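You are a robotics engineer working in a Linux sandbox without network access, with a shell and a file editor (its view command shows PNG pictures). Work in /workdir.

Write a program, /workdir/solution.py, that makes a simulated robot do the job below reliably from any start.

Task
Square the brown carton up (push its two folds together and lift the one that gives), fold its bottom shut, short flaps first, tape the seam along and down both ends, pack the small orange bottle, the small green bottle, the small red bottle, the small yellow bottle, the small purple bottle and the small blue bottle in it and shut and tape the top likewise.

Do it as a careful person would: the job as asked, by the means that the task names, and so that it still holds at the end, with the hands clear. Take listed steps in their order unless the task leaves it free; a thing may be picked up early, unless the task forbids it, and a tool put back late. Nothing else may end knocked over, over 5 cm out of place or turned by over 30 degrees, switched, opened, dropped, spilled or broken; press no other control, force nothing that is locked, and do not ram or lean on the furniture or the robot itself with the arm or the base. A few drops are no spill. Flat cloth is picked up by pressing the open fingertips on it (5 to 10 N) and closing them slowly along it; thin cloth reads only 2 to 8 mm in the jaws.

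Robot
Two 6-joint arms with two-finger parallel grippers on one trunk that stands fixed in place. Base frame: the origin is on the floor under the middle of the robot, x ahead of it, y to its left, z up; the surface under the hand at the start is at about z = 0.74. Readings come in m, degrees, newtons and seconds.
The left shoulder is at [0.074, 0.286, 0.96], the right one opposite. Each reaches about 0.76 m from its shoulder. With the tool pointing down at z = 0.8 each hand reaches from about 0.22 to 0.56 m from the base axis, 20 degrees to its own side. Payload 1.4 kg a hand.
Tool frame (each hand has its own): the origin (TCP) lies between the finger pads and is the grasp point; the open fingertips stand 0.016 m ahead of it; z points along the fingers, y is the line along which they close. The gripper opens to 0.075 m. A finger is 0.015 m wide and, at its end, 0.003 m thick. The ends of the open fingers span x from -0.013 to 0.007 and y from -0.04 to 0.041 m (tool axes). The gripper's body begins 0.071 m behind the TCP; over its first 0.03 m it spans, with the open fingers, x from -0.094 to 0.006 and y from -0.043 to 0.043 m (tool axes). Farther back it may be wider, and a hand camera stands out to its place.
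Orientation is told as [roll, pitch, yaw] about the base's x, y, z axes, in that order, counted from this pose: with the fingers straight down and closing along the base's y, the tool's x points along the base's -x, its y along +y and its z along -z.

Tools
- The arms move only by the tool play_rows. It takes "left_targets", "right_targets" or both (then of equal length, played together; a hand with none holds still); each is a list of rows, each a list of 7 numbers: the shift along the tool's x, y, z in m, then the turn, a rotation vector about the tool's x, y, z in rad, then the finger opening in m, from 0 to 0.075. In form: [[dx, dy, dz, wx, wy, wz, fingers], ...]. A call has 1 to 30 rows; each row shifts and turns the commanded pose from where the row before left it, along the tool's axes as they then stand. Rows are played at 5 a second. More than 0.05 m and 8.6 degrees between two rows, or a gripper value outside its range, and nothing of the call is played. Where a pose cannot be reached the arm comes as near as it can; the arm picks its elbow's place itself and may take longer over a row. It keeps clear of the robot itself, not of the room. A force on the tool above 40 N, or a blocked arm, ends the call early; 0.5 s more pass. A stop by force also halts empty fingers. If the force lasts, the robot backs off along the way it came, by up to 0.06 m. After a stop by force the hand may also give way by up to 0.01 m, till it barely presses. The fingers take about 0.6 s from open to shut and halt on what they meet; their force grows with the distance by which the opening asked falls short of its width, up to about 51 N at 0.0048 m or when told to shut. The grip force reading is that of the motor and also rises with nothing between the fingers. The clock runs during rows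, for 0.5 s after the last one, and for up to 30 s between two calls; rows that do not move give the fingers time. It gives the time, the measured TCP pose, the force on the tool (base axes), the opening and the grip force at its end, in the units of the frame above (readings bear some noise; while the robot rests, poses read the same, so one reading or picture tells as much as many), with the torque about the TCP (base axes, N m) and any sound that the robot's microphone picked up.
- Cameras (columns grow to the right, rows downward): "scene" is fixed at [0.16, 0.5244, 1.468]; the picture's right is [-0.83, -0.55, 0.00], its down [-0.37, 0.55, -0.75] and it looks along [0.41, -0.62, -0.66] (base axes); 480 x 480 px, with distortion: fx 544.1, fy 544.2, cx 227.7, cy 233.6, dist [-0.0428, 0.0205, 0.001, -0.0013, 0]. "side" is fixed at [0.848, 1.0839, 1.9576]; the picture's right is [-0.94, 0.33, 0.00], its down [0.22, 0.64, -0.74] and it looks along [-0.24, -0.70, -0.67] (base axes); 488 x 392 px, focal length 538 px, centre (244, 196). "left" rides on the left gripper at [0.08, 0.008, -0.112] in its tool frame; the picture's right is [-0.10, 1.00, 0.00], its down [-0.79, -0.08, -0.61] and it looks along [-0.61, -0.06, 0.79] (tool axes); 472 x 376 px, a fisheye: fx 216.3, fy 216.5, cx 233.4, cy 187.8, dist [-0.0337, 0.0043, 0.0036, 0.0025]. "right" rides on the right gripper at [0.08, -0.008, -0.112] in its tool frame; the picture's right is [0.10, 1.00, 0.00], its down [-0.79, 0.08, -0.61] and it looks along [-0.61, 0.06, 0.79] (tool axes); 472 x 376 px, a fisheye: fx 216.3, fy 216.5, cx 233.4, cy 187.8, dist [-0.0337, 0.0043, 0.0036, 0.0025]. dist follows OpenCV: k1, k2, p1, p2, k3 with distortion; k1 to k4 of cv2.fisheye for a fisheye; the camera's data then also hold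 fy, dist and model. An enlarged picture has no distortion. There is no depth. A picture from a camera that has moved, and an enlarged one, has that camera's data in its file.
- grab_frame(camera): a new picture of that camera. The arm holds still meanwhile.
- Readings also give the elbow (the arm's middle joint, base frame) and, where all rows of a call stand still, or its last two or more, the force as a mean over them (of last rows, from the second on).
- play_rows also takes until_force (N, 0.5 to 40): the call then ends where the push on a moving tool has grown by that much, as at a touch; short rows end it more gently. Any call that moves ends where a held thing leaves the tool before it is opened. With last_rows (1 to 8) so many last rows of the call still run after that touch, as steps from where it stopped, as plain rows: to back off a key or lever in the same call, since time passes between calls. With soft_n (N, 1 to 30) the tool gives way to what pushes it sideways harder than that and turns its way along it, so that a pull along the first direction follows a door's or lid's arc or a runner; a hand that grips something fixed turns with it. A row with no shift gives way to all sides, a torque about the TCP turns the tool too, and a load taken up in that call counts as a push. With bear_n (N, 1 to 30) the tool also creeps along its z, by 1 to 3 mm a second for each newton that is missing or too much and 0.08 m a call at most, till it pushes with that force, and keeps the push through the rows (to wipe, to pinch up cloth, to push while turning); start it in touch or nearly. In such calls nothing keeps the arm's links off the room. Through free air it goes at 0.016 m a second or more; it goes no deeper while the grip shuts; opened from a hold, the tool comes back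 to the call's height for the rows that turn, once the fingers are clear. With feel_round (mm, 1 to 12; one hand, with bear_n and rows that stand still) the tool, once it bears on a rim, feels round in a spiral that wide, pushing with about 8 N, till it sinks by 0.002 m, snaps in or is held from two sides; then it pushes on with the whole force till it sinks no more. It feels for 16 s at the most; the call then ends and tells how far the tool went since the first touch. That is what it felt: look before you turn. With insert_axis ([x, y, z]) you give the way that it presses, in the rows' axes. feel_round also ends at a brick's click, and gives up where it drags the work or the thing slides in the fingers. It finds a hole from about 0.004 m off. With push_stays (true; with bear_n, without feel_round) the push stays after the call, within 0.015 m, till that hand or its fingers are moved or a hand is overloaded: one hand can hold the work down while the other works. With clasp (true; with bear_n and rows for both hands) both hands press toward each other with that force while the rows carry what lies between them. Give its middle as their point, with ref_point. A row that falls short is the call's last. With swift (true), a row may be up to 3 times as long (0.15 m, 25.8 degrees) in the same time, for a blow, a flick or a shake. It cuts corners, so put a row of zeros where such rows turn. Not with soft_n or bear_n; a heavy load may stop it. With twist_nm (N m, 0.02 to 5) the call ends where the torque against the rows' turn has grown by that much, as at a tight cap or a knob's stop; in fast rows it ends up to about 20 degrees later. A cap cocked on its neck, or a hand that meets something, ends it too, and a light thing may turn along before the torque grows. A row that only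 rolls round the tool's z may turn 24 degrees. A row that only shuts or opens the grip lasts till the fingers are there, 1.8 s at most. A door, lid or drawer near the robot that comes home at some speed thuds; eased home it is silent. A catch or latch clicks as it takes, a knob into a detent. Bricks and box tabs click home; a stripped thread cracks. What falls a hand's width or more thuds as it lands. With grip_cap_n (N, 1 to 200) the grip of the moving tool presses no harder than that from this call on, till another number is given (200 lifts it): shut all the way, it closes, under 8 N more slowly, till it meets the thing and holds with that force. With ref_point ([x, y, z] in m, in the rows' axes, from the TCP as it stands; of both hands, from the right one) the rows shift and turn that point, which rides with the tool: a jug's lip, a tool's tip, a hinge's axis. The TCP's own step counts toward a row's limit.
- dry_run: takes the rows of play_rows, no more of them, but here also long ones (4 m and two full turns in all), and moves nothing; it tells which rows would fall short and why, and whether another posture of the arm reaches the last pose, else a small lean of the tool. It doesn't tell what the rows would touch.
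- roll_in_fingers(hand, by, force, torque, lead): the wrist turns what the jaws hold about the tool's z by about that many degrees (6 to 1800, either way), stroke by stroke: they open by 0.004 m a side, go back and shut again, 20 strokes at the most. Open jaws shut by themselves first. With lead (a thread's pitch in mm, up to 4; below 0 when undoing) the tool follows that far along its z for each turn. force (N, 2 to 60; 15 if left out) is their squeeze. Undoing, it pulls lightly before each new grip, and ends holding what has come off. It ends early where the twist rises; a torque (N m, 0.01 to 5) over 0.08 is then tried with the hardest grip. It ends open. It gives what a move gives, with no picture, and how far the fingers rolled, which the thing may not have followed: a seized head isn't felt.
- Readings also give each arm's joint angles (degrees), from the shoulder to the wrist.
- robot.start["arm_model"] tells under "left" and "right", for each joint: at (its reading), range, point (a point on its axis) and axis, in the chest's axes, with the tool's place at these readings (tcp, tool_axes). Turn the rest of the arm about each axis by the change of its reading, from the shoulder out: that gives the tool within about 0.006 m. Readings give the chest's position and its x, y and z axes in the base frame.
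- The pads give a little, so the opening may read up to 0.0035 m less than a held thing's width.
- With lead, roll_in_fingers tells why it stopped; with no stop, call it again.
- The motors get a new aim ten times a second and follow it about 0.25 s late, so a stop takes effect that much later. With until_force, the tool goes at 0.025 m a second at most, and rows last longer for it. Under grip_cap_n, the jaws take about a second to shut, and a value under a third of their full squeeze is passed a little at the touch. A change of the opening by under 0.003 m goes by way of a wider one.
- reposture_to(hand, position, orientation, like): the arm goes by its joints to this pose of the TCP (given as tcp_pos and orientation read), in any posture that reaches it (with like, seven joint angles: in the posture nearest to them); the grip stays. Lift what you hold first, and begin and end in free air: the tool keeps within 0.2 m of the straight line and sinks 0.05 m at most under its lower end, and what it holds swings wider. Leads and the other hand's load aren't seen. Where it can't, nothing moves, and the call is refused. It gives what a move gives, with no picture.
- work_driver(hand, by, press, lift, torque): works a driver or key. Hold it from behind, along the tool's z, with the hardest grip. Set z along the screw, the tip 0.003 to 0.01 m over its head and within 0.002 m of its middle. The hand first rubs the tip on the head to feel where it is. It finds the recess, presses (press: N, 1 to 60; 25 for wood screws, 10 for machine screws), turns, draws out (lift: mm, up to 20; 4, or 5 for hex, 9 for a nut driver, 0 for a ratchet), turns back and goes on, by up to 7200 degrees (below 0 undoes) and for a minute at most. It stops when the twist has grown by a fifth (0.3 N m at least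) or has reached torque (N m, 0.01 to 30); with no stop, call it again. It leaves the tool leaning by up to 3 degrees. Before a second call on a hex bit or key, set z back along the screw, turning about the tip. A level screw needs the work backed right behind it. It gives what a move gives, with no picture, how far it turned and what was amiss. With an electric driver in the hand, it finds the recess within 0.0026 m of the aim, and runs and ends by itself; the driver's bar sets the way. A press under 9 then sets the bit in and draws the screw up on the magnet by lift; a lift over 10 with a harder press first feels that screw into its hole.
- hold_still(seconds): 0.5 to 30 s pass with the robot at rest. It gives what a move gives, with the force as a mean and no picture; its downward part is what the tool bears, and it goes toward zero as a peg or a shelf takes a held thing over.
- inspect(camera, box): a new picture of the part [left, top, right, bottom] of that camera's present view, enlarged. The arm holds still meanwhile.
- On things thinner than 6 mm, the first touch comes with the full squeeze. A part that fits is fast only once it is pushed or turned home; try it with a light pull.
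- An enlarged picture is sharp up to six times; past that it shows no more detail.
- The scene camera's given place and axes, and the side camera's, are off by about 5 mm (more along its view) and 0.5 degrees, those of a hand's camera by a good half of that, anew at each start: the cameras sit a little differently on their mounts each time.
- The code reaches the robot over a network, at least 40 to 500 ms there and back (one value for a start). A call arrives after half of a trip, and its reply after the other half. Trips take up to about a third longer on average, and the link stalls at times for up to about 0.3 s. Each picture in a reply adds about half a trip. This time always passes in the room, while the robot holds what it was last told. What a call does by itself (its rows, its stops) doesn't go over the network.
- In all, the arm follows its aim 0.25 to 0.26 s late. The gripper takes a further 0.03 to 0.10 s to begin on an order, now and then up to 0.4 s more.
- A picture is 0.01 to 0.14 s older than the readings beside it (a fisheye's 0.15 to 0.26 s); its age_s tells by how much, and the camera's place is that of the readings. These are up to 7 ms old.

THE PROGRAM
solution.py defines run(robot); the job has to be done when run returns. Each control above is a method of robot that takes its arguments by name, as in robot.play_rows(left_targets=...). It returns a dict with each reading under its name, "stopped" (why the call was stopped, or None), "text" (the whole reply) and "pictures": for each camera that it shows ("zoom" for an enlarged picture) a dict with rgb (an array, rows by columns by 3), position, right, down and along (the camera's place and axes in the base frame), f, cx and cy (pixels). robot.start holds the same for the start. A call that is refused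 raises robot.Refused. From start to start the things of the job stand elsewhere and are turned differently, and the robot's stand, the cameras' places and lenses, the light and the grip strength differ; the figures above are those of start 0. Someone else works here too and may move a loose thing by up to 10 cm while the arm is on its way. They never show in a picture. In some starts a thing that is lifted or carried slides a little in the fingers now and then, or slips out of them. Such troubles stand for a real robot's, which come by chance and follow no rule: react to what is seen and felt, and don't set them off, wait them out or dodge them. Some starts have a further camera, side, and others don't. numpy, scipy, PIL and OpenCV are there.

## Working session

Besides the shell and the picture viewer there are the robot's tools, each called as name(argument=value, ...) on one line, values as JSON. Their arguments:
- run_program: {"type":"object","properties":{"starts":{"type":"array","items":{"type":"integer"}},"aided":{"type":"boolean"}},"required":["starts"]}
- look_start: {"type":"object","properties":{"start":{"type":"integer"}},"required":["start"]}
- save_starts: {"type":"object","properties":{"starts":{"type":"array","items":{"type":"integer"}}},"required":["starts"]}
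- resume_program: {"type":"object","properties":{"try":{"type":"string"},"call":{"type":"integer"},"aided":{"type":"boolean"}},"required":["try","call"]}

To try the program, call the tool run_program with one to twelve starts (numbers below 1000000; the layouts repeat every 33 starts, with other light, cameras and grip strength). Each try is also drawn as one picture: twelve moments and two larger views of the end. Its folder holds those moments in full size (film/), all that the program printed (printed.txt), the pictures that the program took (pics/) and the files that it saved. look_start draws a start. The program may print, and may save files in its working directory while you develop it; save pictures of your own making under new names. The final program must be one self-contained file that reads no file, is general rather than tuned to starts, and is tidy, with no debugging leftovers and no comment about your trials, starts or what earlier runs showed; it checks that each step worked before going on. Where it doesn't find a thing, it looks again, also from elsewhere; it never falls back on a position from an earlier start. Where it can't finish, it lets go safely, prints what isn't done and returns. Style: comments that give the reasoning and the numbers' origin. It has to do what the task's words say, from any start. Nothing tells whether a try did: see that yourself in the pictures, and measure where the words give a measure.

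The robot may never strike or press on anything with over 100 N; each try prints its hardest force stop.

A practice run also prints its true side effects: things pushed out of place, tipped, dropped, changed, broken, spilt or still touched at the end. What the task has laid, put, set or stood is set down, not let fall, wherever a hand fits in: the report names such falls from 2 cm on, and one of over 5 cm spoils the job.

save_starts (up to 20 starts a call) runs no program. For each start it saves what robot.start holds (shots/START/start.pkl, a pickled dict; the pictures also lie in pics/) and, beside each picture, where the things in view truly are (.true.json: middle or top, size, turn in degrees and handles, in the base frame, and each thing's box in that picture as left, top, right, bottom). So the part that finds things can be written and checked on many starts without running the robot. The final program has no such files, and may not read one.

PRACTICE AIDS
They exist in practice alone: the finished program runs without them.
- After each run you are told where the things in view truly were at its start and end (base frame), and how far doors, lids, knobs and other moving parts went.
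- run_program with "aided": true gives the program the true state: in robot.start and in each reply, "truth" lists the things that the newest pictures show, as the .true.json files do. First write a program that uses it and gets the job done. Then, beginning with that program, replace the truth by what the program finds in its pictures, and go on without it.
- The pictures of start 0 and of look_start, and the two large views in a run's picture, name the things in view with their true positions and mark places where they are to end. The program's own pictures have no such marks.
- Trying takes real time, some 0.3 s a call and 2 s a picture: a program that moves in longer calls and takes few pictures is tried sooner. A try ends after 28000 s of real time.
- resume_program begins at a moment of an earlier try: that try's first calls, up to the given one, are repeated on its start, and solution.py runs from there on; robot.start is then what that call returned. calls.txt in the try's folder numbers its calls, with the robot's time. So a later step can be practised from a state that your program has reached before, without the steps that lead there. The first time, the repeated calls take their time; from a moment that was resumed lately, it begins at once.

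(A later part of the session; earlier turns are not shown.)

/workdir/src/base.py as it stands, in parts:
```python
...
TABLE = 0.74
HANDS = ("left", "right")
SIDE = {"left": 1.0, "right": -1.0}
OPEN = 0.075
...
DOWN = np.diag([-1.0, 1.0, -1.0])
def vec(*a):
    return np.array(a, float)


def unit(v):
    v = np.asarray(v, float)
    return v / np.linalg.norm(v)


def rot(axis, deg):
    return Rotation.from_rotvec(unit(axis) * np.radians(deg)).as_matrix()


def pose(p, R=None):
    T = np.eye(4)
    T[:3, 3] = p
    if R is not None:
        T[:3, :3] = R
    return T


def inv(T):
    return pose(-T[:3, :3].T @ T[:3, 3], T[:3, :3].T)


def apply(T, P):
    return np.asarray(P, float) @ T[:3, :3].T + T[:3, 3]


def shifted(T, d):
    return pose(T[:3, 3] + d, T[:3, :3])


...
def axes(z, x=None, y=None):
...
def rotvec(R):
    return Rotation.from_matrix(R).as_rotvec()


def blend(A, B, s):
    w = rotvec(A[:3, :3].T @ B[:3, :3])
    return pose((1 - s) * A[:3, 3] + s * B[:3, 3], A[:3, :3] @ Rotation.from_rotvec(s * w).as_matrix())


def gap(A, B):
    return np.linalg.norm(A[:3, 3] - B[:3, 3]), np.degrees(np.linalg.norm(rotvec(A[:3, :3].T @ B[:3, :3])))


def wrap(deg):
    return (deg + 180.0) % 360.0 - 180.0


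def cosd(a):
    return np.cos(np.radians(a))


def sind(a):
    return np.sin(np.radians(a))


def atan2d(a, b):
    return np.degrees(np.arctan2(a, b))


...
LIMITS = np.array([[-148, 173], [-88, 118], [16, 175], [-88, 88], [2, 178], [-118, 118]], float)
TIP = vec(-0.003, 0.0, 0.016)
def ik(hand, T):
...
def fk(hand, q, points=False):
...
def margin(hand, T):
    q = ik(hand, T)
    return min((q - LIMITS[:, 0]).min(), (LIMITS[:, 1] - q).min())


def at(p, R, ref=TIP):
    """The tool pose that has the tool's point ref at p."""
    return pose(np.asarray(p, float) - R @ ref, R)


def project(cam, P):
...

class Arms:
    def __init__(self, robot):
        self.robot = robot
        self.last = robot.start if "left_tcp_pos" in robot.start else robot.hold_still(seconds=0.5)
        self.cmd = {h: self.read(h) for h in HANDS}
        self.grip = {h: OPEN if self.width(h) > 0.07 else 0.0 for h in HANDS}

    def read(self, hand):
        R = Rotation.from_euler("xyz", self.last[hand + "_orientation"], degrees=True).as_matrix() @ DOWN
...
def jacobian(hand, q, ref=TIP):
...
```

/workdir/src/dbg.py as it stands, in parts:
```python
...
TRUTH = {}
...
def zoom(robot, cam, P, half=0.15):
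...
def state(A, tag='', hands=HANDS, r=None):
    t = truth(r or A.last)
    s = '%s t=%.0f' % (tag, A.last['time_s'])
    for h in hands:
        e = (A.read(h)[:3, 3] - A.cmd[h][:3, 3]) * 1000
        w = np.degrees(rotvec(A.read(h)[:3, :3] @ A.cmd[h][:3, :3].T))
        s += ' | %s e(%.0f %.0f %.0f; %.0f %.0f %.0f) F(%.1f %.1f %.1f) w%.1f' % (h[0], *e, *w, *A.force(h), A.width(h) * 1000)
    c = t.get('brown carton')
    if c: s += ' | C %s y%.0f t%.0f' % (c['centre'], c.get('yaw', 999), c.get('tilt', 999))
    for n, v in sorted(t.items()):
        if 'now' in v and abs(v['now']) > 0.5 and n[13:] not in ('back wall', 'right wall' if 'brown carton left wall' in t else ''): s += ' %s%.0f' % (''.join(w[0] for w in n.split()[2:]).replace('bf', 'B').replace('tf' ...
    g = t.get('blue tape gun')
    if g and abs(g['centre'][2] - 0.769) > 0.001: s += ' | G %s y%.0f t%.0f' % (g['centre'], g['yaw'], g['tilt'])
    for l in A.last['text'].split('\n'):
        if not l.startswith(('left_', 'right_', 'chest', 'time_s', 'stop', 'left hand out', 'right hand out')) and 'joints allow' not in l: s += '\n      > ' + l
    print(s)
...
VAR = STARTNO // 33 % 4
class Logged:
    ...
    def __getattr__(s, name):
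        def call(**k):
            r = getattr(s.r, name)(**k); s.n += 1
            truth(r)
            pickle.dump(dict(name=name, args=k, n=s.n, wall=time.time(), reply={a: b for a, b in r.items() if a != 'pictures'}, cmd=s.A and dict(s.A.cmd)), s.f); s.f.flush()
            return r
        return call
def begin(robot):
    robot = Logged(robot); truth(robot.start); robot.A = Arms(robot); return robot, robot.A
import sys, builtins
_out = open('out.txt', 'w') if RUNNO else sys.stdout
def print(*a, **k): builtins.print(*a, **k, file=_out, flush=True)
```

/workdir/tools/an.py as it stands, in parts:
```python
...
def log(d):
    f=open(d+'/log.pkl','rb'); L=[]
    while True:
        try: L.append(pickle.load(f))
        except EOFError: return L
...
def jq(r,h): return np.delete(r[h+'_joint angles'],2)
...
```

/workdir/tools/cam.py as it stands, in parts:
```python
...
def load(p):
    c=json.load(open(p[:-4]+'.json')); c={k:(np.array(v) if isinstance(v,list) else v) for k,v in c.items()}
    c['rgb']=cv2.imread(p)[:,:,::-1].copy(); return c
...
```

View /workdir/v/a.png

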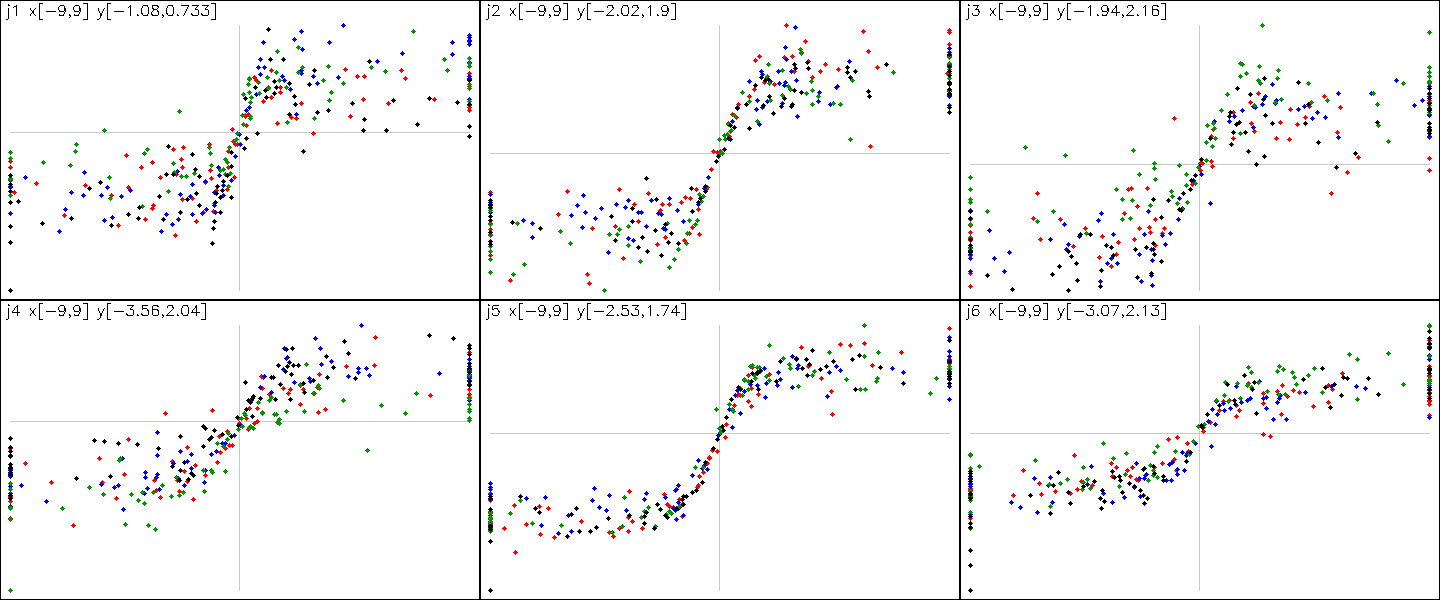

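```bash
cd /workdir; python3 -c "
import json
T=json.load(open('shots/5/pics/000_side.true.json'))
T=T if isinstance(T,list) else T.get('things',T)
for t in T:
    if 'bottle' not in t['name'] or 'red' in t['name']: print({k:v for k,v in t.items() if k!='box'})
"; ls runs/006_start5; cat runs/006_start5/printed.txt | cut -c1-220 | tail -30; cat src/e3.py
```

```text
{'name': 'brown carton', 'centre': [0.481, 0.116, 0.742], 'size': [0.16, 0.125, 0.004], 'yaw': -89.0, 'tilt': 0, 'foot_top_z': [0.74, 0.743]}
{'name': 'brown carton inside', 'top': [0.425, 0.115, 0.798], 'size': [0.148, 0.098], 'yaw': -89.0}
{'name': 'small red bottle', 'centre': [0.644, -0.321, 0.793], 'size': [0.042, 0.042, 0.107], 'yaw': 69.0, 'tilt': 0, 'foot_top_z': [0.74, 0.847]}
{'name': 'brown carton front bottom flap', 'centre': [0.39, 0.114, 0.742], 'handles': [[0.37, 0.139, 0.742]], 'moves': 'turns', 'axis': [-0.02, 1.0, 0.0], 'pivot': [0.419, 0.114, 0.742], 'now': 0.0, 'shut_open': [90.0, 0.0]}
{'name': 'brown carton back bottom flap', 'centre': [0.393, 0.004, 0.749], 'handles': [[0.373, -0.022, 0.749]], 'moves': 'turns', 'axis': [0.02, -1.0, 0.0], 'pivot': [0.421, 0.005, 0.749], 'now': 0.0, 'shut_open': [90.0, 0.0]}
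{'name': 'brown carton left bottom flap', 'centre': [0.394, 0.139, 0.748], 'handles': [[0.374, 0.121, 0.748]], 'moves': 'turns', 'axis': [0.02, -1.0, 0.03], 'pivot': [0.422, 0.14, 0.748], 'now': 0.0, 'shut_open': [90.0, 0.0]}
{'name': 'brown carton left wall', 'centre': [0.481, 0.141, 0.748], 'moves': 'turns', 'axis': [-1.0, -0.02, 0.0], 'pivot': [0.482, 0.086, 0.748], 'now': 2.0, 'shut_open': [90.0, 0.0]}
{'name': 'brown carton back wall', 'centre': [0.483, 0.006, 0.749], 'moves': 'turns', 'axis': [-1.0, -0.02, 0.0], 'pivot': [0.485, -0.074, 0.748], 'now': 178.0, 'shut_open': [90.0, 0.0]}
{'name': 'brown carton left top flap', 'centre': [0.568, 0.142, 0.748], 'handles': [[0.587, 0.143, 0.748]], 'moves': 'turns', 'axis': [-0.02, 1.0, -0.03], 'pivot': [0.54, 0.142, 0.748], 'now': 0.0, 'shut_open': [90.0, 0.0]}
{'name': 'brown carton front top flap', 'centre': [0.572, 0.117, 0.742], 'handles': [[0.592, 0.118, 0.742]], 'moves': 'turns', 'axis': [0.02, -1.0, 0.0], 'pivot': [0.544, 0.117, 0.742], 'now': 0.0, 'shut_open': [90.0, 0.0]}
{'name': 'brown carton back top flap', 'centre': [0.574, 0.008, 0.749], 'handles': [[0.594, 0.008, 0.749]], 'moves': 'turns', 'axis': [-0.02, 1.0, 0.0], 'pivot': [0.546, 0.007, 0.749], 'now': 0.0, 'shut_open': [90.0, 0.0]}
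calls.txt
film
film.png
pics
printed.txt
solution.py
      > stopped in row 13 (right hand): the force on the tool changed by as much as was asked; the commanded pose now lies on the row's line, as far along as the tool got
right touch [ 0.4981 -0.0943  0.7478]
k0.008 t=13 | l e(4 4 -1; 0 -1 0) F(0.0 -0.4 0.1) w0.0 | r e(11 -4 -1; -0 -2 -0) F(0.9 -1.1 1.0) w0.0 | C [0.481, 0.116, 0.742] y-89 t0 bB0 bT0 bw178 fB0 fT0 lB0 lT0 lw2
k0 t=14 | l e(2 2 -1; 0 -0 -1) F(0.9 0.0 0.5) w0.0 | r e(10 -10 -1; -1 -2 -1) F(-0.3 -2.9 3.9) w0.0 | C [0.481, 0.116, 0.742] y-89 t0 bB0 bT0 bw178 fB0 fT0 lB0 lT0 lw2
k-0.005 t=15 | l e(1 2 -0; -0 -0 -0) F(0.5 1.1 -0.3) w0.0 | r e(10 -15 -1; -1 -2 -1) F(-0.2 -3.7 4.4) w0.0 | C [0.481, 0.116, 0.742] y-89 t0 bB0 bT0 bw178 fB0 fT0 lB0 lT0 lw2
k-0.01 t=16 | l e(-0 2 -0; -0 0 -0) F(0.5 0.1 0.1) w0.0 | r e(1 -5 -1; -1 -1 0) F(-1.0 -1.3 -0.4) w0.0 | C [0.481, 0.111, 0.742] y-88 t0 bB0 bT0 bw178 fB0 fT0 lB0 lT0 lw2
a5 t=17 | l e(-0 2 -0; -0 0 -0) F(0.2 0.8 1.1) w0.0 | r e(-1 -5 -8; -1 -0 -0) F(-1.5 -0.9 -0.4) w0.0 | C [0.481, 0.111, 0.742] y-88 t0 bB0 bT0 bw178 fB0 fT0 lB0 lT0 lw2
a10 t=18 | l e(-0 2 -0; -0 0 -0) F(0.7 0.6 -0.6) w0.0 | r e(-5 -7 -16; -1 1 -0) F(0.1 -0.1 -1.6) w0.0 | C [0.481, 0.111, 0.742] y-88 t0 bB0 bT0 bw178 fB0 fT0 lB0 lT0 lw2
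a20 t=19 | l e(0 3 -1; 0 0 -0) F(0.1 1.1 0.6) w0.0 | r e(-7 -10 -22; -1 2 0) F(-0.1 -1.5 -1.2) w0.0 | C [0.481, 0.112, 0.744] y-89 t1 bB0 bT0 bw178 fB0 fT0 lB0 lT0 lw2
a30 t=20 | l e(0 3 -1; 0 0 -0) F(-0.8 1.2 0.8) w0.0 | r e(-8 -16 -25; -2 2 -0) F(0.5 -3.7 -1.1) w0.0 | C [0.48, 0.112, 0.747] y-89 t4 bB0 bT0 bw178 fB0 fT0 lB0 lT0 lw2
a45 t=22 | l e(0 3 -1; 0 0 -0) F(-1.0 1.7 0.7) w0.0 | r e(-7 -29 -27; -5 3 -1) F(-0.1 -4.7 -0.1) w0.0 | C [0.481, 0.113, 0.753] y-89 t8 bB0 bT0 bw178 fB0 fT0 lB0 lT0 lw2
a60 t=23 | l e(1 3 -1; 1 0 -0) F(-0.2 3.0 2.9) w0.0 | r e(-1 -45 -23; -8 2 -2) F(-0.8 -7.5 0.4) w0.0 | C [0.483, 0.115, 0.759] y-87 t12 bB0 bT0 bw178 fB0 fT0 lB0 lT0 lw2
a75 t=25 | l e(1 6 -1; 1 -0 0) F(-0.2 4.1 3.9) w0.0 | r e(13 -57 -3; -9 -1 -3) F(-1.7 -10.6 2.8) w0.0 | C [0.488, 0.12, 0.768] y-84 t19 bB0 bT0 bw178 fB0 fT0 lB0 lT0 lw2
a90 t=26 | l e(1 10 -1; 2 0 1) F(-0.7 3.7 6.0) w0.0 | r e(21 -74 3; -11 -2 -4) F(-2.3 -14.2 4.0) w0.0 | C [0.491, 0.127, 0.771] y-82 t21 bB0 bT0 bw178 fB0 fT0 lB0 lT0 lw2
a90 t=27 | l e(1 11 -1; 2 0 1) F(-1.0 4.3 4.8) w0.0 | r e(20 -73 3; -11 -2 -4) F(-1.4 -14.5 4.5) w0.0 | C [0.49, 0.127, 0.771] y-82 t21 bB0 bT0 bw178 fB0 fT0 lB0 lT0 lw2
released t=29 | l e(2 11 -1; 2 0 1) F(-0.8 3.6 3.2) w0.0 | r e(-3 -28 -19; -8 2 -2) F(2.7 -4.5 1.6) w0.0 | C [0.483, 0.124, 0.764] y-88 t16 bB0 bT0 bw178 fB-0 fT-0 lB0 lT0 lw2
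a105 t=32 | l e(2 16 -1; 3 0 2) F(-1.8 6.1 5.7) w0.0 | r e(28 -93 2; -15 -3 -6) F(-1.3 -16.8 4.5) w0.0 | C [0.493, 0.133, 0.769] y-80 t20 bB0 bT0 bw178 fB-0 fT-0 lB0 lT0 lw2
released t=34 | l e(2 19 -0; 3 0 2) F(-1.2 5.6 3.5) w0.0 | r e(-1 -48 -23; -11 2 -3) F(3.0 -5.7 2.3) w0.0 | C [0.484, 0.132, 0.762] y-88 t14 bB0 bT0 bw178 fB-0 fT-0 lB0 lT0 lw2
a120 t=36 | l e(2 24 -0; 4 0 2) F(-1.9 7.2 7.3) w0.0 | r e(37 -111 2; -17 -4 -6) F(0.3 -19.6 5.4) w0.0 | C [0.496, 0.142, 0.766] y-79 t18 bB0 bT0 bw178 fB-0 fT-0 lB0 lT0 lw2
released t=38 | l e(3 30 0; 5 0 3) F(-1.9 8.0 5.9) w0.0 | r e(1 -63 -29; -14 2 -4) F(2.7 -7.6 1.7) w0.0 | C [0.485, 0.144, 0.757] y-88 t11 bB0 bT0 bw178 fB-0 fT-0 lB0 lT0 lw2
!! 41.2 stopped in row 9 (right hand): the arm was blocked (hand on something outside); the commanded pose is now the measured one []
a135 t=41 | l e(3 41 -0; 7 0 4) F(-0.8 1.6 3.8) w0.0 | r e(0 0 0; 0 0 0) F(0.6 -0.7 0.1) w0.0 | C [0.498, 0.157, 0.76] y-78 t14 bB0 bT0 bw178 fB-0 fT-0 lB0 lT0 lw2
      > stops so far: 1
      > stopped in row 9 (right hand): the arm was blocked (hand on something outside); the commanded pose is now the measured one
!! 44.3 stopped in row 9 (right hand): the arm was blocked (hand on something outside); the commanded pose is now the measured one []
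released t=44 | l e(5 57 0; 10 -0 5) F(-1.1 1.8 4.6) w0.0 | r e(0 0 0; 0 0 0) F(0.1 0.1 0.8) w0.0 | C [0.487, 0.168, 0.743] y-89 t1 bB0 bT0 bw178 fB-0 fT-0 lB0 lT0 lw2
      > stops so far: 2
      > stopped in row 9 (right hand): the arm was blocked (hand on something outside); the commanded pose is now the measured one
 t=50 | l e(5 57 0; 10 -0 5) F(-0.5 0.5 0.8) w0.0 | r e(0 -0 0; -0 0 -0) F(-0.1 -0.3 -0.1) w0.0 | C [0.487, 0.169, 0.742] y-89 t0 bB0 bT0 bw178 fB-0 fT-0 lB0 lT0 lw2
      > stops so far: 2

def run(robot):
    robot, A = begin(robot)
    V = VAR; print('variant', V)
    c = TRUTH['brown carton']
    C = pose(vec(*c['centre'][:2], TABLE), rot(Z, c['yaw'])); u, v = C[:3, 0], C[:3, 1]
    P = lambda a, b, z: apply(C, vec(a, b, z))
    RL = lambda l: rot(v, -l) @ rot(u, 5) @ axes(-Z, x=-v)
    RR = lambda l: rot(v, l) @ rot(u, 5) @ axes(-Z, x=-v)
    l0 = (40, 22)[V % 2]
    A.move_both(at(P(-0.10, 0, 0.14), RL(l0)), at(P(0.21, 0, 0.16), RR(l0)), (0, 0))
    A.move_both(at(P(-0.10, 0, 0.02), RL(l0)), at(P(0.21, 0, 0.02), RR(l0)))
    TL, TR = at(P(-0.10, 0, 0.0), RL(l0)), at(P(0.21, 0, 0.0), RR(l0))
    A.move_both(pushing('left', TL, -3 * Z), pushing('right', TR, -2 * Z), speed=0.04)
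    z0 = {h: apply(A.read(h), TIP)[2] - TABLE for h in HANDS}; print(z0)
    def go(F, zl, zr, ll=l0, lr=l0, fz=0, back=0, fl=-1.5):
        TL, TR = at(P(-0.083, 0, z0['left'] + zl), RL(ll)), at(P(0.19 + back, 0, z0['right'] + zr), RR(lr))
        A.move_both(pushing('left', TL, F * u + fl * Z), pushing('right', TR, -F * u + fz * Z), speed=0.07)
    def opened(): return TRUTH['brown carton left wall']['now'] > 6
    def hgt(h): return (apply(A.read(h), TIP)[2] - TABLE - z0[h]) * 1000
    if V % 2 == 0:
        for zr in (0, 0.004, 0.007, 0.009, 0.011, 0.013):
            go(0, 0, zr, back=0.012); go(3, 0, zr); a = hgt('right')
            go(10, 0, zr); go(12, 0, zr + 0.015, fz=3); state(A, 'h %.1f' % a)
            if opened(): break
            go(22, 0, zr + 0.015, fz=3); state(A, '   22')
            if opened(): break
            go(8, 0, 0)
    else:
        go(3, 0, 0); go(10, 0, 0); go(14, 0, 0.015, fz=3); state(A, 'lifted')
        for ll, lr in ((30, 22), (30, 12), (22, 12), (40, 12), (40, 22), (40, 35), (30, 35), (22, 35), (14, 35), (14, 12)):
            if opened(): break
            go(16, 0, 0.015, ll, lr, fz=3); state(A, '%d %d' % (ll, lr))
    for h in HANDS: robot.inspect(camera=h, box=[190, 90, 270, 155])
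    zoom(robot, 'scene', P(0.05, 0, 0.05), 0.2)
```

```bash
cd /workdir; ls runs/010_start10/pics | head -20; cat > tools/b.py <<'E'
from an import *
import base
d='/workdir/runs/010_start10'
L=log(d); T={}
for l in L:
    for t in l['reply'].get('truth',[]): T[t['name']]=t
c=T['brown carton']; C=pose(vec(*c['centre'][:2],TABLE),rot(Z,c['yaw']))
ims=[]
for f in sorted(glob.glob(d+'/pics/*_left.png'))[2:5]+sorted(glob.glob(d+'/pics/*_right.png'))[2:5]:
    cam=load(f); im=cam['rgb'][:,:,::-1].copy()
    for p in [(-.08,-.118,0),(-.08,.118,0),(.19,-.118,.01),(.19,.118,.01)]:
        cv2.circle(im,tuple(int(a) for a in base.project(cam,apply(C,p))),2,(0,255,255),-1)
    for n,t in T.items():
        if 'bottle' in n: cv2.circle(im,tuple(int(a) for a in base.project(cam,vec(*t['centre'][:2],.847))),2,(0,255,0),-1)
    ims.append(im)
cv2.imwrite('/workdir/v/a.png',np.vstack([np.hstack(ims[:3]),np.hstack(ims[3:])]))
E
cd tools; python3 b.py
```

```text
000_left.json
000_left.png
000_right.json
000_right.png
000_scene.json
000_scene.png
000_side.json
000_side.png
006_left.json
006_left.png
007_right.json
007_right.png
014_left.json
014_left.png
015_right.json
015_right.png
021_left.json
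021_left.png
022_right.json
022_right.png
```

View /workdir/v/a.png

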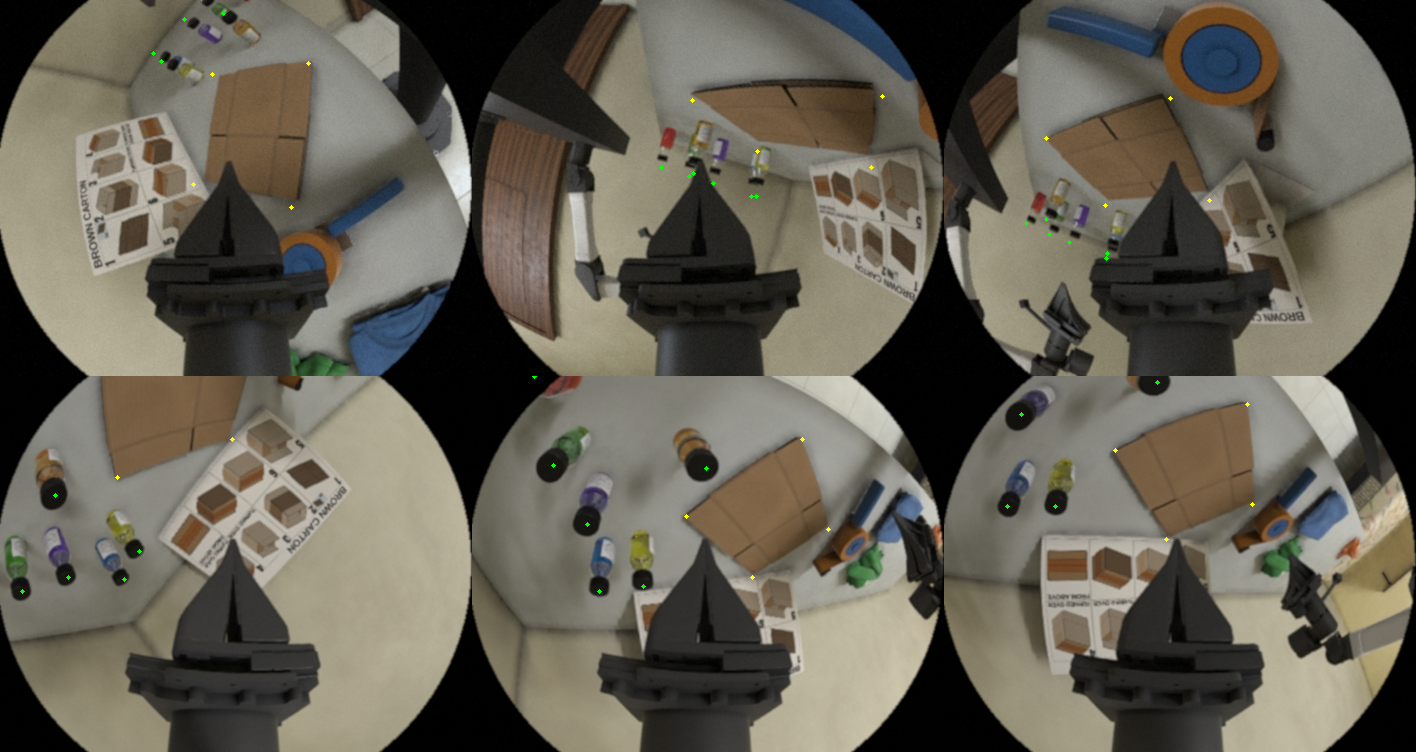

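```bash
cd /workdir; cat > tools/b.py <<'E'
from an import *
import base
from scipy.optimize import least_squares
from scipy import ndimage as ni
def mv(cam,x):
    B=np.column_stack([cam['right'],cam['down'],cam['along']]); B=Rotation.from_rotvec(x[3:]).as_matrix()@B
    return dict(cam,position=cam['position']+x[:3],right=B[:,0],down=B[:,1],along=B[:,2])
OUT={}
for d in ['/workdir/runs/010_start10','/workdir/runs/010_start8']:
  L=log(d); T={}
  for l in L:
    for t in l['reply'].get('truth',[]): T[t['name']]=t
  c=T['brown carton']
  a,b=T['brown carton back wall']['pivot'],T['brown carton left wall']['centre']
  f1,f2=T['brown carton front top flap']['centre'],T['brown carton front bottom flap']['centre']
  yaw=np.mean([c['yaw'],atan2d(a[1]-b[1],a[0]-b[0]),wrap(atan2d(f1[1]-f2[1],f1[0]-f2[0])-90)])
  C=pose(vec(*c['centre'][:2],TABLE),rot(Z,yaw))
  P=[];N=[]
  for s in np.linspace(-.1,.1,12):
    P+=[(-.08,s,.005),(.19,s,.01)]; N+=[(-1,0,0),(1,0,0)]
  for s in np.r_[np.linspace(-.065,.015,5),np.linspace(.045,.175,8)]:
    for k in (-1,1): P+=[(s,k*.1175,.003 if s<.03 else .010)]; N+=[(0,k,0)]
  P=apply(C,np.array(P)); N=np.array(N)@C[:3,:3].T
  caps=np.array([(*t['centre'][:2],.838) for n,t in T.items() if 'bottle' in n])
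  g=T['blue tape gun']; G=pose(vec(*g['centre']),rot(Z,g['yaw']))
  for h in HANDS:
    ims=[];D=[]
    for i,l in enumerate(L):
      if l['name']!='grab_frame' or l['args']['camera']!=h: continue
      cam=load(d+'/pics/%03d_%s.png'%(l['n'],h)); rgb=cv2.GaussianBlur(cam['rgb'].astype(np.float32),(0,0),0.7)
      br=(rgb[...,0]-rgb[...,2])/(rgb.sum(2)+30); dark=(rgb.max(2)<45)
      dark=ni.binary_opening(dark,iterations=2); lab,n=ni.label(dark); cs=np.array(ni.center_of_mass(dark,lab,range(1,n+1)))[:,::-1]+.5; ar=np.bincount(lab.ravel())[1:]
      x=np.zeros(6); near=ni.binary_dilation(np.isin(lab,1+np.nonzero(ar>1500)[0]),iterations=5)
      for win in (20,12,6,4,3):
        cm=mv(cam,x); p=base.project(cm,P); t=base.project(cm,P+.001*np.cross(Z,N))-p; nn=np.c_[-t[:,1],t[:,0]]; nn/=np.linalg.norm(nn,axis=1)[:,None]
        nn*=np.sign(((base.project(cm,P+.001*N)-p)*nn).sum(1))[:,None]
        s=np.arange(-win,win+.01,.25); q=p[:,None]+s[None,:,None]*nn[:,None]-.5
        smp=lambda q:cv2.remap(br,q[...,0].astype('f4'),q[...,1].astype('f4'),cv2.INTER_LINEAR)
        e=smp(q-nn[:,None])-smp(q+nn[:,None]); k=e.argmax(1); m=p+s[k][:,None]*nn
        ok=(e.max(1)>.04)&(m>4).all(1)&(m<[468,372]).all(1); ok[ok]&=~near[m[ok,1].astype(int),m[ok,0].astype(int)]
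        pc=base.project(cm,caps); ex=np.pi*(216*.0145/np.linalg.norm(caps-cm['position'],axis=1))**2
        dd=np.linalg.norm(pc[:,None]-cs[None],axis=2)+1e3*(np.abs(np.log(ar[None]/ex[:,None]))>.55); j=dd.argmin(1); okc=dd.min(1)<win
        def res(x):
            cm=mv(cam,x); return np.r_[((base.project(cm,P)-m)*nn).sum(1)[ok],2*(base.project(cm,caps)-cs[j])[okc].ravel(),x[:3]/.02,x[3:]/.1]
        r=least_squares(res,x,loss='soft_l1',f_scale=.5); x=r.x
      prev=[k for k in L[:i] if k['name']=='play_rows'][-1]; nxt=[k for k in L[i:] if k['name']=='hold_still'][0]
      D.append(dict(cam={k:v for k,v in cam.items() if k!='rgb'},x=x,q=jq(prev['reply'],h),q2=jq(nxt['reply'],h),qc=ik(h,prev['cmd'][h]),P=P[ok],m=m[ok],nn=nn[ok],caps=caps[okc],cs=cs[j][okc],rms=np.sqrt(np.mean(r.fun**2))))
      if d.endswith('10') and h=='left': print(ok.sum(),okc.sum(),'%.2f'%D[-1]['rms'],np.round(x[:3]*1000),np.round(np.degrees(x[3:]),1),np.round(D[-1]['q']))
    OUT[d[-7:],h]=D
pickle.dump(OUT,open('/tmp/cal.pkl','wb'))
E
cd tools; python3 b.py
```

```text
Traceback (most recent call last):
  File "/workdir/tools/b.py", line 30, in <module>
    cam=load(d+'/pics/%03d_%s.png'%(l['n'],h)); rgb=cv2.GaussianBlur(cam['rgb'].astype(np.float32),(0,0),0.7)
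  File "/workdir/tools/cam.py", line 3, in load
    c=json.load(open(p[:-4]+'.json')); c={k:(np.array(v) if isinstance(v,list) else v) for k,v in c.items()}
                ~~~~^^^^^^^^^^^^^^^^
FileNotFoundError: [Errno 2] No such file or directory: '/workdir/runs/010_start10/pics/005_left.json'
```

```bash
cd /workdir/tools; head -12 ../runs/010_start10/calls.txt | cut -c1-100; sed -i "s|cam=load(d+'/pics/%03d_%s.png'%(l\['n'\],h))|cam=load(sorted(glob.glob(d+'/pics/*_%s.png'%h))[1+len(D)])|" b.py; python3 b.py
```

```text
1 1.2 s reposture_to
2 2.2 s reposture_to
3 9.0 s play_rows
4 10.5 s play_rows
5 10.6 s grab_frame
6 10.9 s grab_frame
7 12.1 s hold_still
8 13.2 s play_rows
9 14.6 s play_rows
10 20.1 s play_rows
11 20.3 s grab_frame
12 20.5 s grab_frame
43 0 0.65 [-18.   4.  14.] [-0.3 -4.6 -1.2] [-6. 60. 56. 66. 49. 92.]
45 4 0.64 [-11.  13.   6.] [-1.4 -3.7 -0.2] [-2. 30. 86. 60. 39. 54.]
50 0 0.83 [ 8.  7. -1.] [-2.5 -2.3 -0.3] [  8.  18. 116.  41.  38. -54.]
46 0 0.49 [-2.  7. -3.] [-2.2 -3.5 -1.3] [  7.  54.  42.  82.  71. -45.]
46 0 0.66 [-8. 13. -7.] [-1.2 -4.2 -0.9] [-9. 53. 59. 71. 30. 16.]
50 0 0.88 [  3.  10. -11.] [-2.  -3.9 -0.1] [  2.  51.  69.  71.  18. -31.]
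49 1 0.75 [-10.   9.  12.] [-1.1 -2.3 -2. ] [ 14.  -5. 139.  12.  72.  31.]
50 1 0.77 [ 1.  5. 12.] [-1.6 -2.7 -1.5] [ 15. -11. 128.  20.  70. -54.]
44 3 0.96 [-9. 14.  6.] [-0.1 -3.6 -3. ] [  8.   2. 136.   1.  62.  38.]
39 1 0.63 [5. 9. 8.] [-1.4 -2.9 -1.6] [ 11.   6. 113.  15.  56. -34.]
45 4 0.82 [-4. 10.  6.] [-2.5 -1.9 -2. ] [23. 23. 97. 42. 86. 27.]
45 1 1.03 [-8. 10.  4.] [-1.6 -3.  -1.3] [ 2. 36. 84. 55. 63. 39.]
46 2 0.69 [-4. 11. -7.] [-1.4 -4.2 -0.6] [ -5.  51.  52.  80.  34. -12.]
41 5 0.67 [-17.  11.   4.] [-1.  -5.1 -0.5] [-11.  24. 116.  59.  32.  42.]
48 1 0.98 [-17.   8.  12.] [-0.6 -3.2 -1.2] [ -8.  15. 137.   8.  47.  66.]
50 0 0.76 [-4. 11.  2.] [-1.3 -3.5 -0.5] [ -3.   7. 132.  35.  36.  -5.]
45 1 0.73 [ 1. 13.  4.] [-2.7 -2.5 -2.4] [ 12.  20. 106.  37.  69.   8.]
44 3 0.58 [-13.  12.   1.] [-0.7 -4.4 -1.1] [-7. 39. 86. 55. 27. 51.]
30 0 0.72 [-9. -1. 21.] [ 0.3 -1.7 -0.5] [ 0. 21. 91. 44. 64. 52.]
31 1 0.64 [-10.   9.  -2.] [-0.8 -4.9 -0.3] [ -5.  24. 110.  64.  32.  16.]
43 2 0.63 [-4. 14. -0.] [-2.6 -3.5 -1.1] [ 7. 32. 78. 69. 53. 20.]
37 1 0.85 [ 2. 13.  1.] [-2.4 -1.8 -2.3] [18. 31. 82. 36. 80. -4.]
29 0 0.81 [-15.  -0.  13.] [ 0.1 -1.9 -1.4] [ 13.   8. 138. -10.  84.  60.]
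38 0 0.59 [-7. -9. 19.] [ 0.8 -3.  -1.4] [ 1. 43. 63. 65. 66. 98.]
```

```bash
cd /workdir/tools; cat > c.py <<'E'
from an import *
import base
from scipy.optimize import least_squares
OUT=pickle.load(open('/tmp/cal.pkl','rb'))
RV=lambda w:Rotation.from_rotvec(np.radians(w)).as_matrix()
def camT(c): return pose(c['position'],np.column_stack([c['right'],c['down'],c['along']]))
def setT(c,T): return dict(c,position=T[:3,3],right=T[:3,0],down=T[:3,1],along=T[:3,2])
for (s,h),D in OUT.items():
    print(s,h)
    for d in D:
        d['T']=fk(h,d['q']); d['M']=inv(d['T'])@camT(d['cam'])
        Tt=pose(d['cam']['position']+d['x'][:3],Rotation.from_rotvec(d['x'][3:]).as_matrix()@camT(d['cam'])[:3,:3])@inv(d['M'])
        d['e']=np.r_[(Tt[:3,3]-d['T'][:3,3])*1000,np.degrees(d['x'][3:])]
        d['g']=jacobian(h,d['q'],vec(-.04,0,-.1))[2]
    E=np.array([d['e'] for d in D]); print(' tcp err mean',np.median(E,0).round(1),'sd',E.std(0).round(1),'free rms',np.mean([d['rms'] for d in D]).round(2))
    blocks=dict(q=6,mt=3,mr=3,bt=3,br=3,g=6,fr=6)
    for use in (['mt','mr','q'],['mt','mr','bt','br'],['mt','mr','q','g'],['mt','mr','q','bt','br'],['mt','mr','q','bt','br','g','fr']):
        def un(x):
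            p={k:np.zeros(n) for k,n in blocks.items()}; i=0
            for k in use: p[k]=x[i:i+blocks[k]]; i+=blocks[k]
            return p
        def res(x):
            p=un(x); R=[]
            for d in D:
                T=fk(h,d['q']+p['q']+p['g']*d['g']*[1,2,2,6,6,6]+p['fr']*np.tanh(2*(d['qc']-d['q'])))
                T=pose(T[:3,3]+p['bt']/1000,RV(p['br'])@T[:3,:3])
                cm=setT(d['cam'],T@pose(d['M'][:3,3]+p['mt']/1000,RV(p['mr'])@d['M'][:3,:3]))
                R+=[((base.project(cm,d['P'])-d['m'])*d['nn']).sum(1),(base.project(cm,d['caps'])-d['cs']).ravel()]
            return np.r_[np.concatenate(R),x*.1]
        r=least_squares(res,np.zeros(sum(blocks[k] for k in use)),loss='cauchy',f_scale=.7,max_nfev=15); p=un(r.x)
        print('  cost %.0f med %.2f'%(r.cost,np.median(np.abs(r.fun))),' '.join('%s%s'%(k,p[k].round(1)) for k in use))
E
python3 c.py
```

```text
start10 left
 tcp err mean [-2.4  6.4 10.5 -1.3 -3.3 -1.2] sd [4.7 4.4 6.5 1.  1.  0.7] free rms 0.74
  cost 342 med 0.97 mt[  6.7  -0.6 -12.5] mr[ 1.  -0.7 -4.4] q[ 0.6  1.  -1.3 -1.5 -1.3 -6.1]
  cost 378 med 1.09 mt[  2.6   2.6 -19.8] mr[ 0.  -0.3  0.9] bt[-0.4 -7.5 -1.4] br[-1.1 -3.2 -0.7]
  cost 273 med 0.79 mt[ 4.8 -6.9 -8.1] mr[ 0.4 -0.3 -4.9] q[-0.3 -3.6  3.7 -2.2 -1.9 -6.3] g[ -0.   -3.5   5.4  -1.6  -1.7 -44.3]
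  cost 266 med 0.77 mt[  3.3   0.5 -10. ] mr[-0.1 -0.2 -0.6] q[-0.4  1.8 -0.1 -3.7 -1.5 -2.3] bt[-9.3  0.   9.6] br[-0.6 -0.3 -0.2]
  cost 199 med 0.53 mt[ 0.5 20.1 -2.6] mr[-0.   0.   8.1] q[-0.5  1.8 -0.3 -3.  -2.2  6.7] bt[-13.1   4.4  13.7] br[ 0.2 -0.7 -0.1] g[-0.   0.1  1.1 -1.  -1.7 -7.8] fr[-0.2 -0.  -0.  -0.3 -0.2 -0.5]
start10 right
 tcp err mean [-3.   2.  -0.5  1.  -1.  -0.7] sd [2.8 2.1 3.3 0.4 0.5 0.5] free rms 0.77
  cost 263 med 0.61 mt[ -1.7 -16.3  -0.3] mr[-0.1  0.1 -7.2] q[-0.2 -0.3  0.9 -1.4 -1.   8. ]
  cost 292 med 0.72 mt[-1.6  2.5 -2.8] mr[-0.1  0.3  0.7] bt[-0.6  1.7 -3.3] br[ 1.1 -0.9 -0.2]
  cost 252 med 0.59 mt[ -3.5 -21.3   2.1] mr[  0.    0.3 -10.2] q[-0.4 -1.6  2.6 -1.6 -1.2 10.9] g[ 0.  -0.8  2.2 -1.  -1.  -8.8]
  cost 248 med 0.61 mt[ -3.2 -12.9  -0.8] mr[ 0.   0.4 -6. ] q[ 0.1  0.1  0.3 -0.9 -1.1  7.1] bt[-2.6 -2.1 -0.3] br[-0.2 -1.  -0.4]
  cost 204 med 0.45 mt[-2.5  0.5  1.1] mr[-0.   0.5  0.4] q[-0.1 -0.4  0.6 -0.1 -1.6  0.7] bt[-3.  -1.6 -1.8] br[-0.3 -1.7 -0.4] g[-0.  -0.5  1.2 -0.6 -1.6 -7.2] fr[-0.3 -0.1 -0.  -0.1 -0.1 -0.1]
_start8 left
 tcp err mean [-3.9  2.8  3.6 -1.6 -1.8  1. ] sd [2.5 2.6 3.4 0.8 0.6 0.6] free rms 0.67
  cost 306 med 0.81 mt[  2.6  -3.5 -10.9] mr[ 0.  -0.2 -2.1] q[ 0.3  0.2  0.8 -2.7 -1.2 -0.7]
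  cost 350 med 0.94 mt[ -0.2  -2.5 -15.9] mr[ 0.1 -0.1 -2. ] bt[-3.4 -6.8 -7.8] br[-1.3 -3.  -0.1]
  cost 251 med 0.69 mt[ 1.1 -0.4 -4.4] mr[-0.1  0.  -0.5] q[-0.4 -4.7  5.2 -3.5 -1.8  0.6] g[-0.  -4.   4.7 -2.9 -1.9  1.3]
  cost 247 med 0.64 mt[ 0.4 -7.8 -9.8] mr[-0.4  0.1 -3.4] q[-0.7  0.5 -0.6 -1.5 -1.8 -1.4] bt[-11.3  -2.6  -5.9] br[ 0.1 -1.6 -0.7]
  cost 178 med 0.44 mt[ 0.7 -5.  -3.2] mr[-0.2  0.1 -2.4] q[-0.6 -2.2  1.4 -2.4 -1.8 -0.7] bt[-9.8  0.9 -4.3] br[ 0.1 -0.7 -0.4] g[ 0.  -1.9  1.7 -1.7 -0.1  2.7] fr[-0.3 -0.  -0.  -0.  -0.2 -0.4]
_start8 right
 tcp err mean [-0.   1.3  1.3  0.9 -0.3 -1.7] sd [1.7 2.  2.8 0.5 0.5 0.7] free rms 0.97
  cost 263 med 0.64 mt[-1.8 32.1 -0.8] mr[ 0.1  0.  15.2] q[  0.    0.1   0.6  -2.1  -0.5 -12.8]
  cost 296 med 0.77 mt[-0.1  2.9 -2.5] mr[-0.1 -0.1  2.9] bt[ 0.1  4.9 -2.7] br[ 0.3 -2.2  0.4]
  cost 249 med 0.60 mt[-0.1 23.2  0.9] mr[-0.   0.  11.5] q[-0.  -1.4  1.6 -2.2 -0.4 -9. ] g[  0.   -1.2   1.1  -0.8  -0.1 -24.9]
  cost 241 med 0.60 mt[-0.6 13.8 -1.3] mr[0.1 0.1 7.4] q[-0.6  0.8 -0.4 -1.2 -0.9 -4.5] bt[-5.4  3.7 -1.2] br[-0.5 -1.3  0.7]
  cost 208 med 0.45 mt[-0.7  3.3  0.2] mr[0.1 0.2 2.5] q[-0.3 -0.1 -0.7 -0.7 -0.6  0.1] bt[-5.3  0.5 -4. ] br[-0.1 -0.7  0.2] g[-0.  -0.6  0.4 -0.5 -0.1 -9.3] fr[-0.3 -0.1 -0.1 -0.1 -0.  -0.1]
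```

```bash
cd /workdir
python3 - <<'E'
s=open('src/base.py').read()
i=s.index('class Arms:')
s=s[:i]+'''# Joint stiffness (N m / rad) and the lag that friction causes (degrees), from command against reading.
STIFF = vec(80, 80, 80, 10, 10, 10)
LAG = vec(0.35, 1.1, 1.0, 0.95, 1.05, 0.9)
SAG = vec(0, 0, -0.2, 0, 0, 0)
NONE = np.zeros(3)


def jacobian(hand, q, ref=TIP):
    T, (shoulder, elbow, wrist, centre) = fk(hand, q, True)
    s, p = SIDE[hand], apply(T, ref)
    across = vec(sind(s * q[0]), cosd(q[0]), 0)
    turns = np.array([-s * Z, across, across, across, s * np.cross(unit(centre - wrist), across), -s * T[:3, 2]])
    return np.cross(turns, p - np.array([vec(0.06, 0.3 * s, 0), shoulder, elbow, wrist, centre, centre])).T


class Arms:
    def __init__(self, robot):
        self.robot = robot
        self.last = robot.start if "left_tcp_pos" in robot.start else robot.hold_still(seconds=0.5)
        self.cmd, self.goal, self.push, self.lead = {}, {}, {}, {}
        self.grip = {h: OPEN if self.width(h) > 0.07 else 0.0 for h in HANDS}
        self.load = {h: (0.0, NONE) for h in HANDS}
        for h in HANDS:
            self.rebase(h)

    def rebase(self, hand):
        self.cmd[hand] = self.goal[hand] = self.read(hand)
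        self.push[hand], self.lead[hand] = NONE, np.zeros(6)

    def read(self, hand):
        R = Rotation.from_euler("xyz", self.last[hand + "_orientation"], degrees=True).as_matrix() @ DOWN
        return pose(self.last[hand + "_tcp_pos"], R)

    def tip(self, hand, ref=TIP):
        return apply(self.read(hand), ref)

    def width(self, hand):
        return self.last[hand + "_grip_width"]

    def force(self, hand):
        return np.array(self.last.get(hand + "_mean force", self.last[hand + "_ft_force"]))

    def command(self, hand, T, push):
        q = ik(hand, T)
        step = q - ik(hand, self.goal[hand])
        self.lead[hand] = self.lead[hand] + (1 - np.exp(-np.abs(step) / 0.3)) * (LAG * np.sign(step) - self.lead[hand])
        self.goal[hand], self.push[hand] = T, push
        weight, middle = self.load[hand]
        torque = jacobian(hand, q).T @ push + jacobian(hand, q, middle)[2] * weight
        aim = q + self.lead[hand] + SAG + np.degrees(torque / STIFF)
        if margin(hand, T) < -2: print("   limit", hand, q.round())  # DBG
        return fk(hand, np.clip(aim, *LIMITS.T))

    def play(self, paths, **options):
        """paths: {hand: [(pose, opening, push), ...]}, one entry a row."""
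        rows = {h: [] for h in paths}
        for i in range(max(len(p) for p in paths.values())):
            aims = {}
            for h, path in paths.items():
                T, self.grip[h], push = path[min(i, len(path) - 1)]
                aims[h] = self.command(h, T, push)
            parts = 1 + int(max((gap(self.cmd[h], aims[h]) / vec(0.049, 8.5)).max() for h in paths))
            for h in paths:
                for T in [blend(self.cmd[h], aims[h], (k + 1) / parts) for k in range(parts)]:
                    D = inv(self.cmd[h]) @ T
                    rows[h].append([float(a) for a in (*D[:3, 3], *rotvec(D[:3, :3]), self.grip[h])])
                    self.cmd[h] = T
        for first in range(0, len(rows[h]), 30):
            self.last = self.robot.play_rows(**{h + "_targets": r[first:first + 30] for h, r in rows.items()}, **options)
            if self.last["stopped"] or "out of reach" in self.last["text"]:
                print("!!", self.last["time_s"], str(self.last["stopped"])[:95], [l[:6] + l[50:] for l in self.last["text"].split("\\n") if "reach" in l])  # DBG
                for h in paths:
                    self.rebase(h)
                return False
        return True

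    def path(self, hand, goals=None, grip=None, push=NONE, speed=0.15, spin=40.0, ref=TIP):
        T, poses, F = self.goal[hand], [], pose(ref)
        for G in [T] if goals is None else [goals] if isinstance(goals, np.ndarray) else goals:
            d, a = gap(T, G)
            n = 1 + int(max(d / (0.2 * speed), a / (0.2 * spin), 0 if poses else np.linalg.norm(push - self.push[hand]) / 3))
            poses += [blend(T @ F, G @ F, (i + 1) / n) @ inv(F) for i in range(n)]
            T = G
        pushes = np.linspace(self.push[hand], push, len(poses) + 1)[1:]
        return [(T, self.grip[hand] if grip is None else grip, f) for T, f in zip(poses, pushes)]

    def swing(self, hand, G, grip=None):
        a, b = ik(hand, self.goal[hand]), ik(hand, G)
        n = 1 + int(max((gap(self.goal[hand], G) / vec(0.035, 7)).max(), np.abs(a - b).max() / 7))
        return [(fk(hand, q), self.grip[hand] if grip is None else grip, NONE) for q in np.linspace(a, b, n + 1)[1:]]

    def move(self, hand, goals=None, **how):
        return self.play({hand: self.path(hand, goals, **how)})

    def both(self, left, right, pushes=(NONE, NONE), grips=(None, None), **how):
        return self.play({h: self.path(h, G, g, f, **how) for h, G, g, f in zip(HANDS, (left, right), grips, pushes)})

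    def fingers(self, hand, opening, **options):
        return self.play({hand: [(self.goal[hand], opening, self.push[hand])]}, **options)

    def settle(self, *hands, within=0.002):
        for _ in range(3):
            off = [h for h in hands if gap(self.read(h), self.goal[h])[0] > within]
            if not off:
                return
            for h in off:
                e, lead = ik(h, self.goal[h]) - ik(h, self.read(h)), self.lead[h]
                wanted = np.sign(e) * np.clip(np.sign(e) * (lead + e), 0.8 * LAG, 2.2 * LAG)
                self.lead[h] = np.where(np.abs(e) > 0.15 * vec(1, 1, 1, 2, 2, 4), wanted, 0.7 * lead)
            self.play({h: [(self.goal[h], self.grip[h], self.push[h])] for h in off})
'''
open('src/base.py','w').write(s)
s=open('src/dbg.py').read()
s=s.replace("A.cmd[h][:3, 3]","A.goal[h][:3, 3]").replace("A.cmd[h][:3, :3]","A.goal[h][:3, :3]")
s=s.replace("cmd=s.A and dict(s.A.cmd))","arms=s.A and {k: v for k, v in vars(s.A).items() if k not in ('robot', 'last')}, truth=TRUTH)")
s=s.replace("robot.A = Arms(robot); return robot, robot.A","""robot.A = Arms(robot)
    if resume:
        f = open(resume[0], 'rb')
        while True:
            l = pickle.load(f)
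            if l['n'] == resume[1]: break
        vars(robot.A).update(l['arms']); TRUTH.update(l['truth'])
    return robot, robot.A""").replace("def begin(robot):","def begin(robot, resume=None):")
s=s.replace("s = '%s t=%.0f' % (tag, A.last['time_s'])","s = '%s #%d' % (tag, A.robot.n)")
open('src/dbg.py','w').write(s)
E
cat > src/e5.py <<'E'

def run(robot):
    robot, A = begin(robot)
    V = VAR; print('variant', V)
    c = TRUTH['brown carton']
    C = pose(vec(*c['centre'][:2], TABLE), rot(Z, c['yaw'])); u, v = C[:3, 0], C[:3, 1]
    P = lambda a, b, z: apply(C, vec(a, b, z))
    RL = lambda l: rot(v, -l) @ axes(-Z, x=-v)
    RR = lambda l: rot(v, l) @ axes(-Z, x=-v)
    def opened(): return TRUTH['brown carton left wall']['now'] > 6
    if V >= 2:
        ll = (30, 36)[V - 2]
        A.both(at(P(-0.10, 0, 0.14), RL(ll)), at(P(0.21, 0, 0.16), RR(40)), grips=(0, 0))
        A.both(at(P(-0.10, 0, 0.02), RL(ll)), at(P(0.21, 0, 0.02), RR(40))); state(A, 'ff')
        A.settle(*HANDS); state(A, 'settled')
        TL = at(P(-0.083, 0, 0.002), RL(ll))
        for w in (0.004, 0.007, 0.010, 0.013):
            ref = TIP + vec(0, -(w / 2 + 0.003), 0)
            A.both(shifted(TL, -0.008 * u), at(P(0.21, 0, 0.002), RR(40), ref), (-2 * Z, -2 * Z), (0, w), speed=0.04)
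            TR = at(P(0.197 + w * 0.7, 0, 0.002), RR(40), ref)
            for F in (4, 14, 22):
                A.both(TL, TR, (F * u - 3 * Z, -F * u - 3 * Z), speed=0.04); state(A, 'w%g F%g' % (w, F))
                if opened(): break
            for h in HANDS: robot.inspect(camera=h, box=[190, 125, 280, 200])
            if opened(): break
            A.both(TL, shifted(TR, 0.012 * Z), (F * u - 3 * Z, -F * u + 3 * Z), speed=0.04); state(A, ' lift')
            if opened(): break
            A.both(TL, TR, (5 * u - 3 * Z, -5 * u - 3 * Z), speed=0.04)
    else:
        hold = (P(0.02, 0.0, 0.01), P(0.06, 0.03, 0.01))[V]
        R = axes(-Z + v, y=v + Z); w = (0.0, 0.03)[V]
        if margin('right', at(P(0.17, -0.14, 0), R)) < margin('right', at(P(0.17, -0.14, 0), R @ rot(Z, 180))): R = R @ rot(Z, 180)
        ref = TIP + vec(0, -np.sign(R[2, 1]) * (w / 2 + 0.003), 0)
        print(ik('right', at(P(0.17, -0.14, 0), R)))
        A.play({'left': A.swing('left', at(hold + 0.1 * Z, RL(25)), 0), 'right': A.swing('right', at(P(0.17, -0.14, 0.15), R, ref), w)})
        A.both(at(hold + 0.02 * Z, RL(25)), at(P(0.17, -0.14, 0.02), R, ref)); state(A, 'ff')
        A.both(at(hold, RL(25)), at(P(0.17, -0.14, 0.0), R, ref), (-6 * Z, -1.5 * Z), speed=0.04); state(A, 'down')
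        A.move('right', at(P(0.17, -0.112, 0.0), R, ref), push=-1.5 * Z + 2 * v, speed=0.04); state(A, 'in')
        robot.inspect(camera='right', box=[160, 100, 310, 220])
        for a in (10, 20, 40, 60, 90, 110):
            A.move('right', at(P(0.17, -0.063 - 0.045 * cosd(a), 0.004 + 0.045 * sind(a)), R, ref), push=2 * v, speed=0.05); state(A, 'a%d' % a)
            if a in (40, 110): zoom(robot, 'scene', P(0.1, -0.03, 0.03), 0.15)
        A.move('right', at(P(0.17, -0.16, 0.08), R, ref)); state(A, 'off')
        A.move('left', at(hold + 0.1 * Z, RL(25))); state(A, 'off')
        A.last = robot.hold_still(seconds=5); state(A, 'later')
    zoom(robot, 'scene', P(0.05, 0, 0.05), 0.2)
E
tools/mk base.py dbg.py e5.py; cd tools; python3 -c "
from an import *
q=vec(10,30,80,40,60,20)
for h in HANDS:
  J=np.array([(apply(fk(h,q+.01*e),TIP)-apply(fk(h,q),TIP))/np.radians(.01) for e in np.eye(6)]).T; print(np.abs(J-jacobian(h,q)).max())
"
```

```text
3.9852113100591335e-05
3.9852113100591335e-05
```

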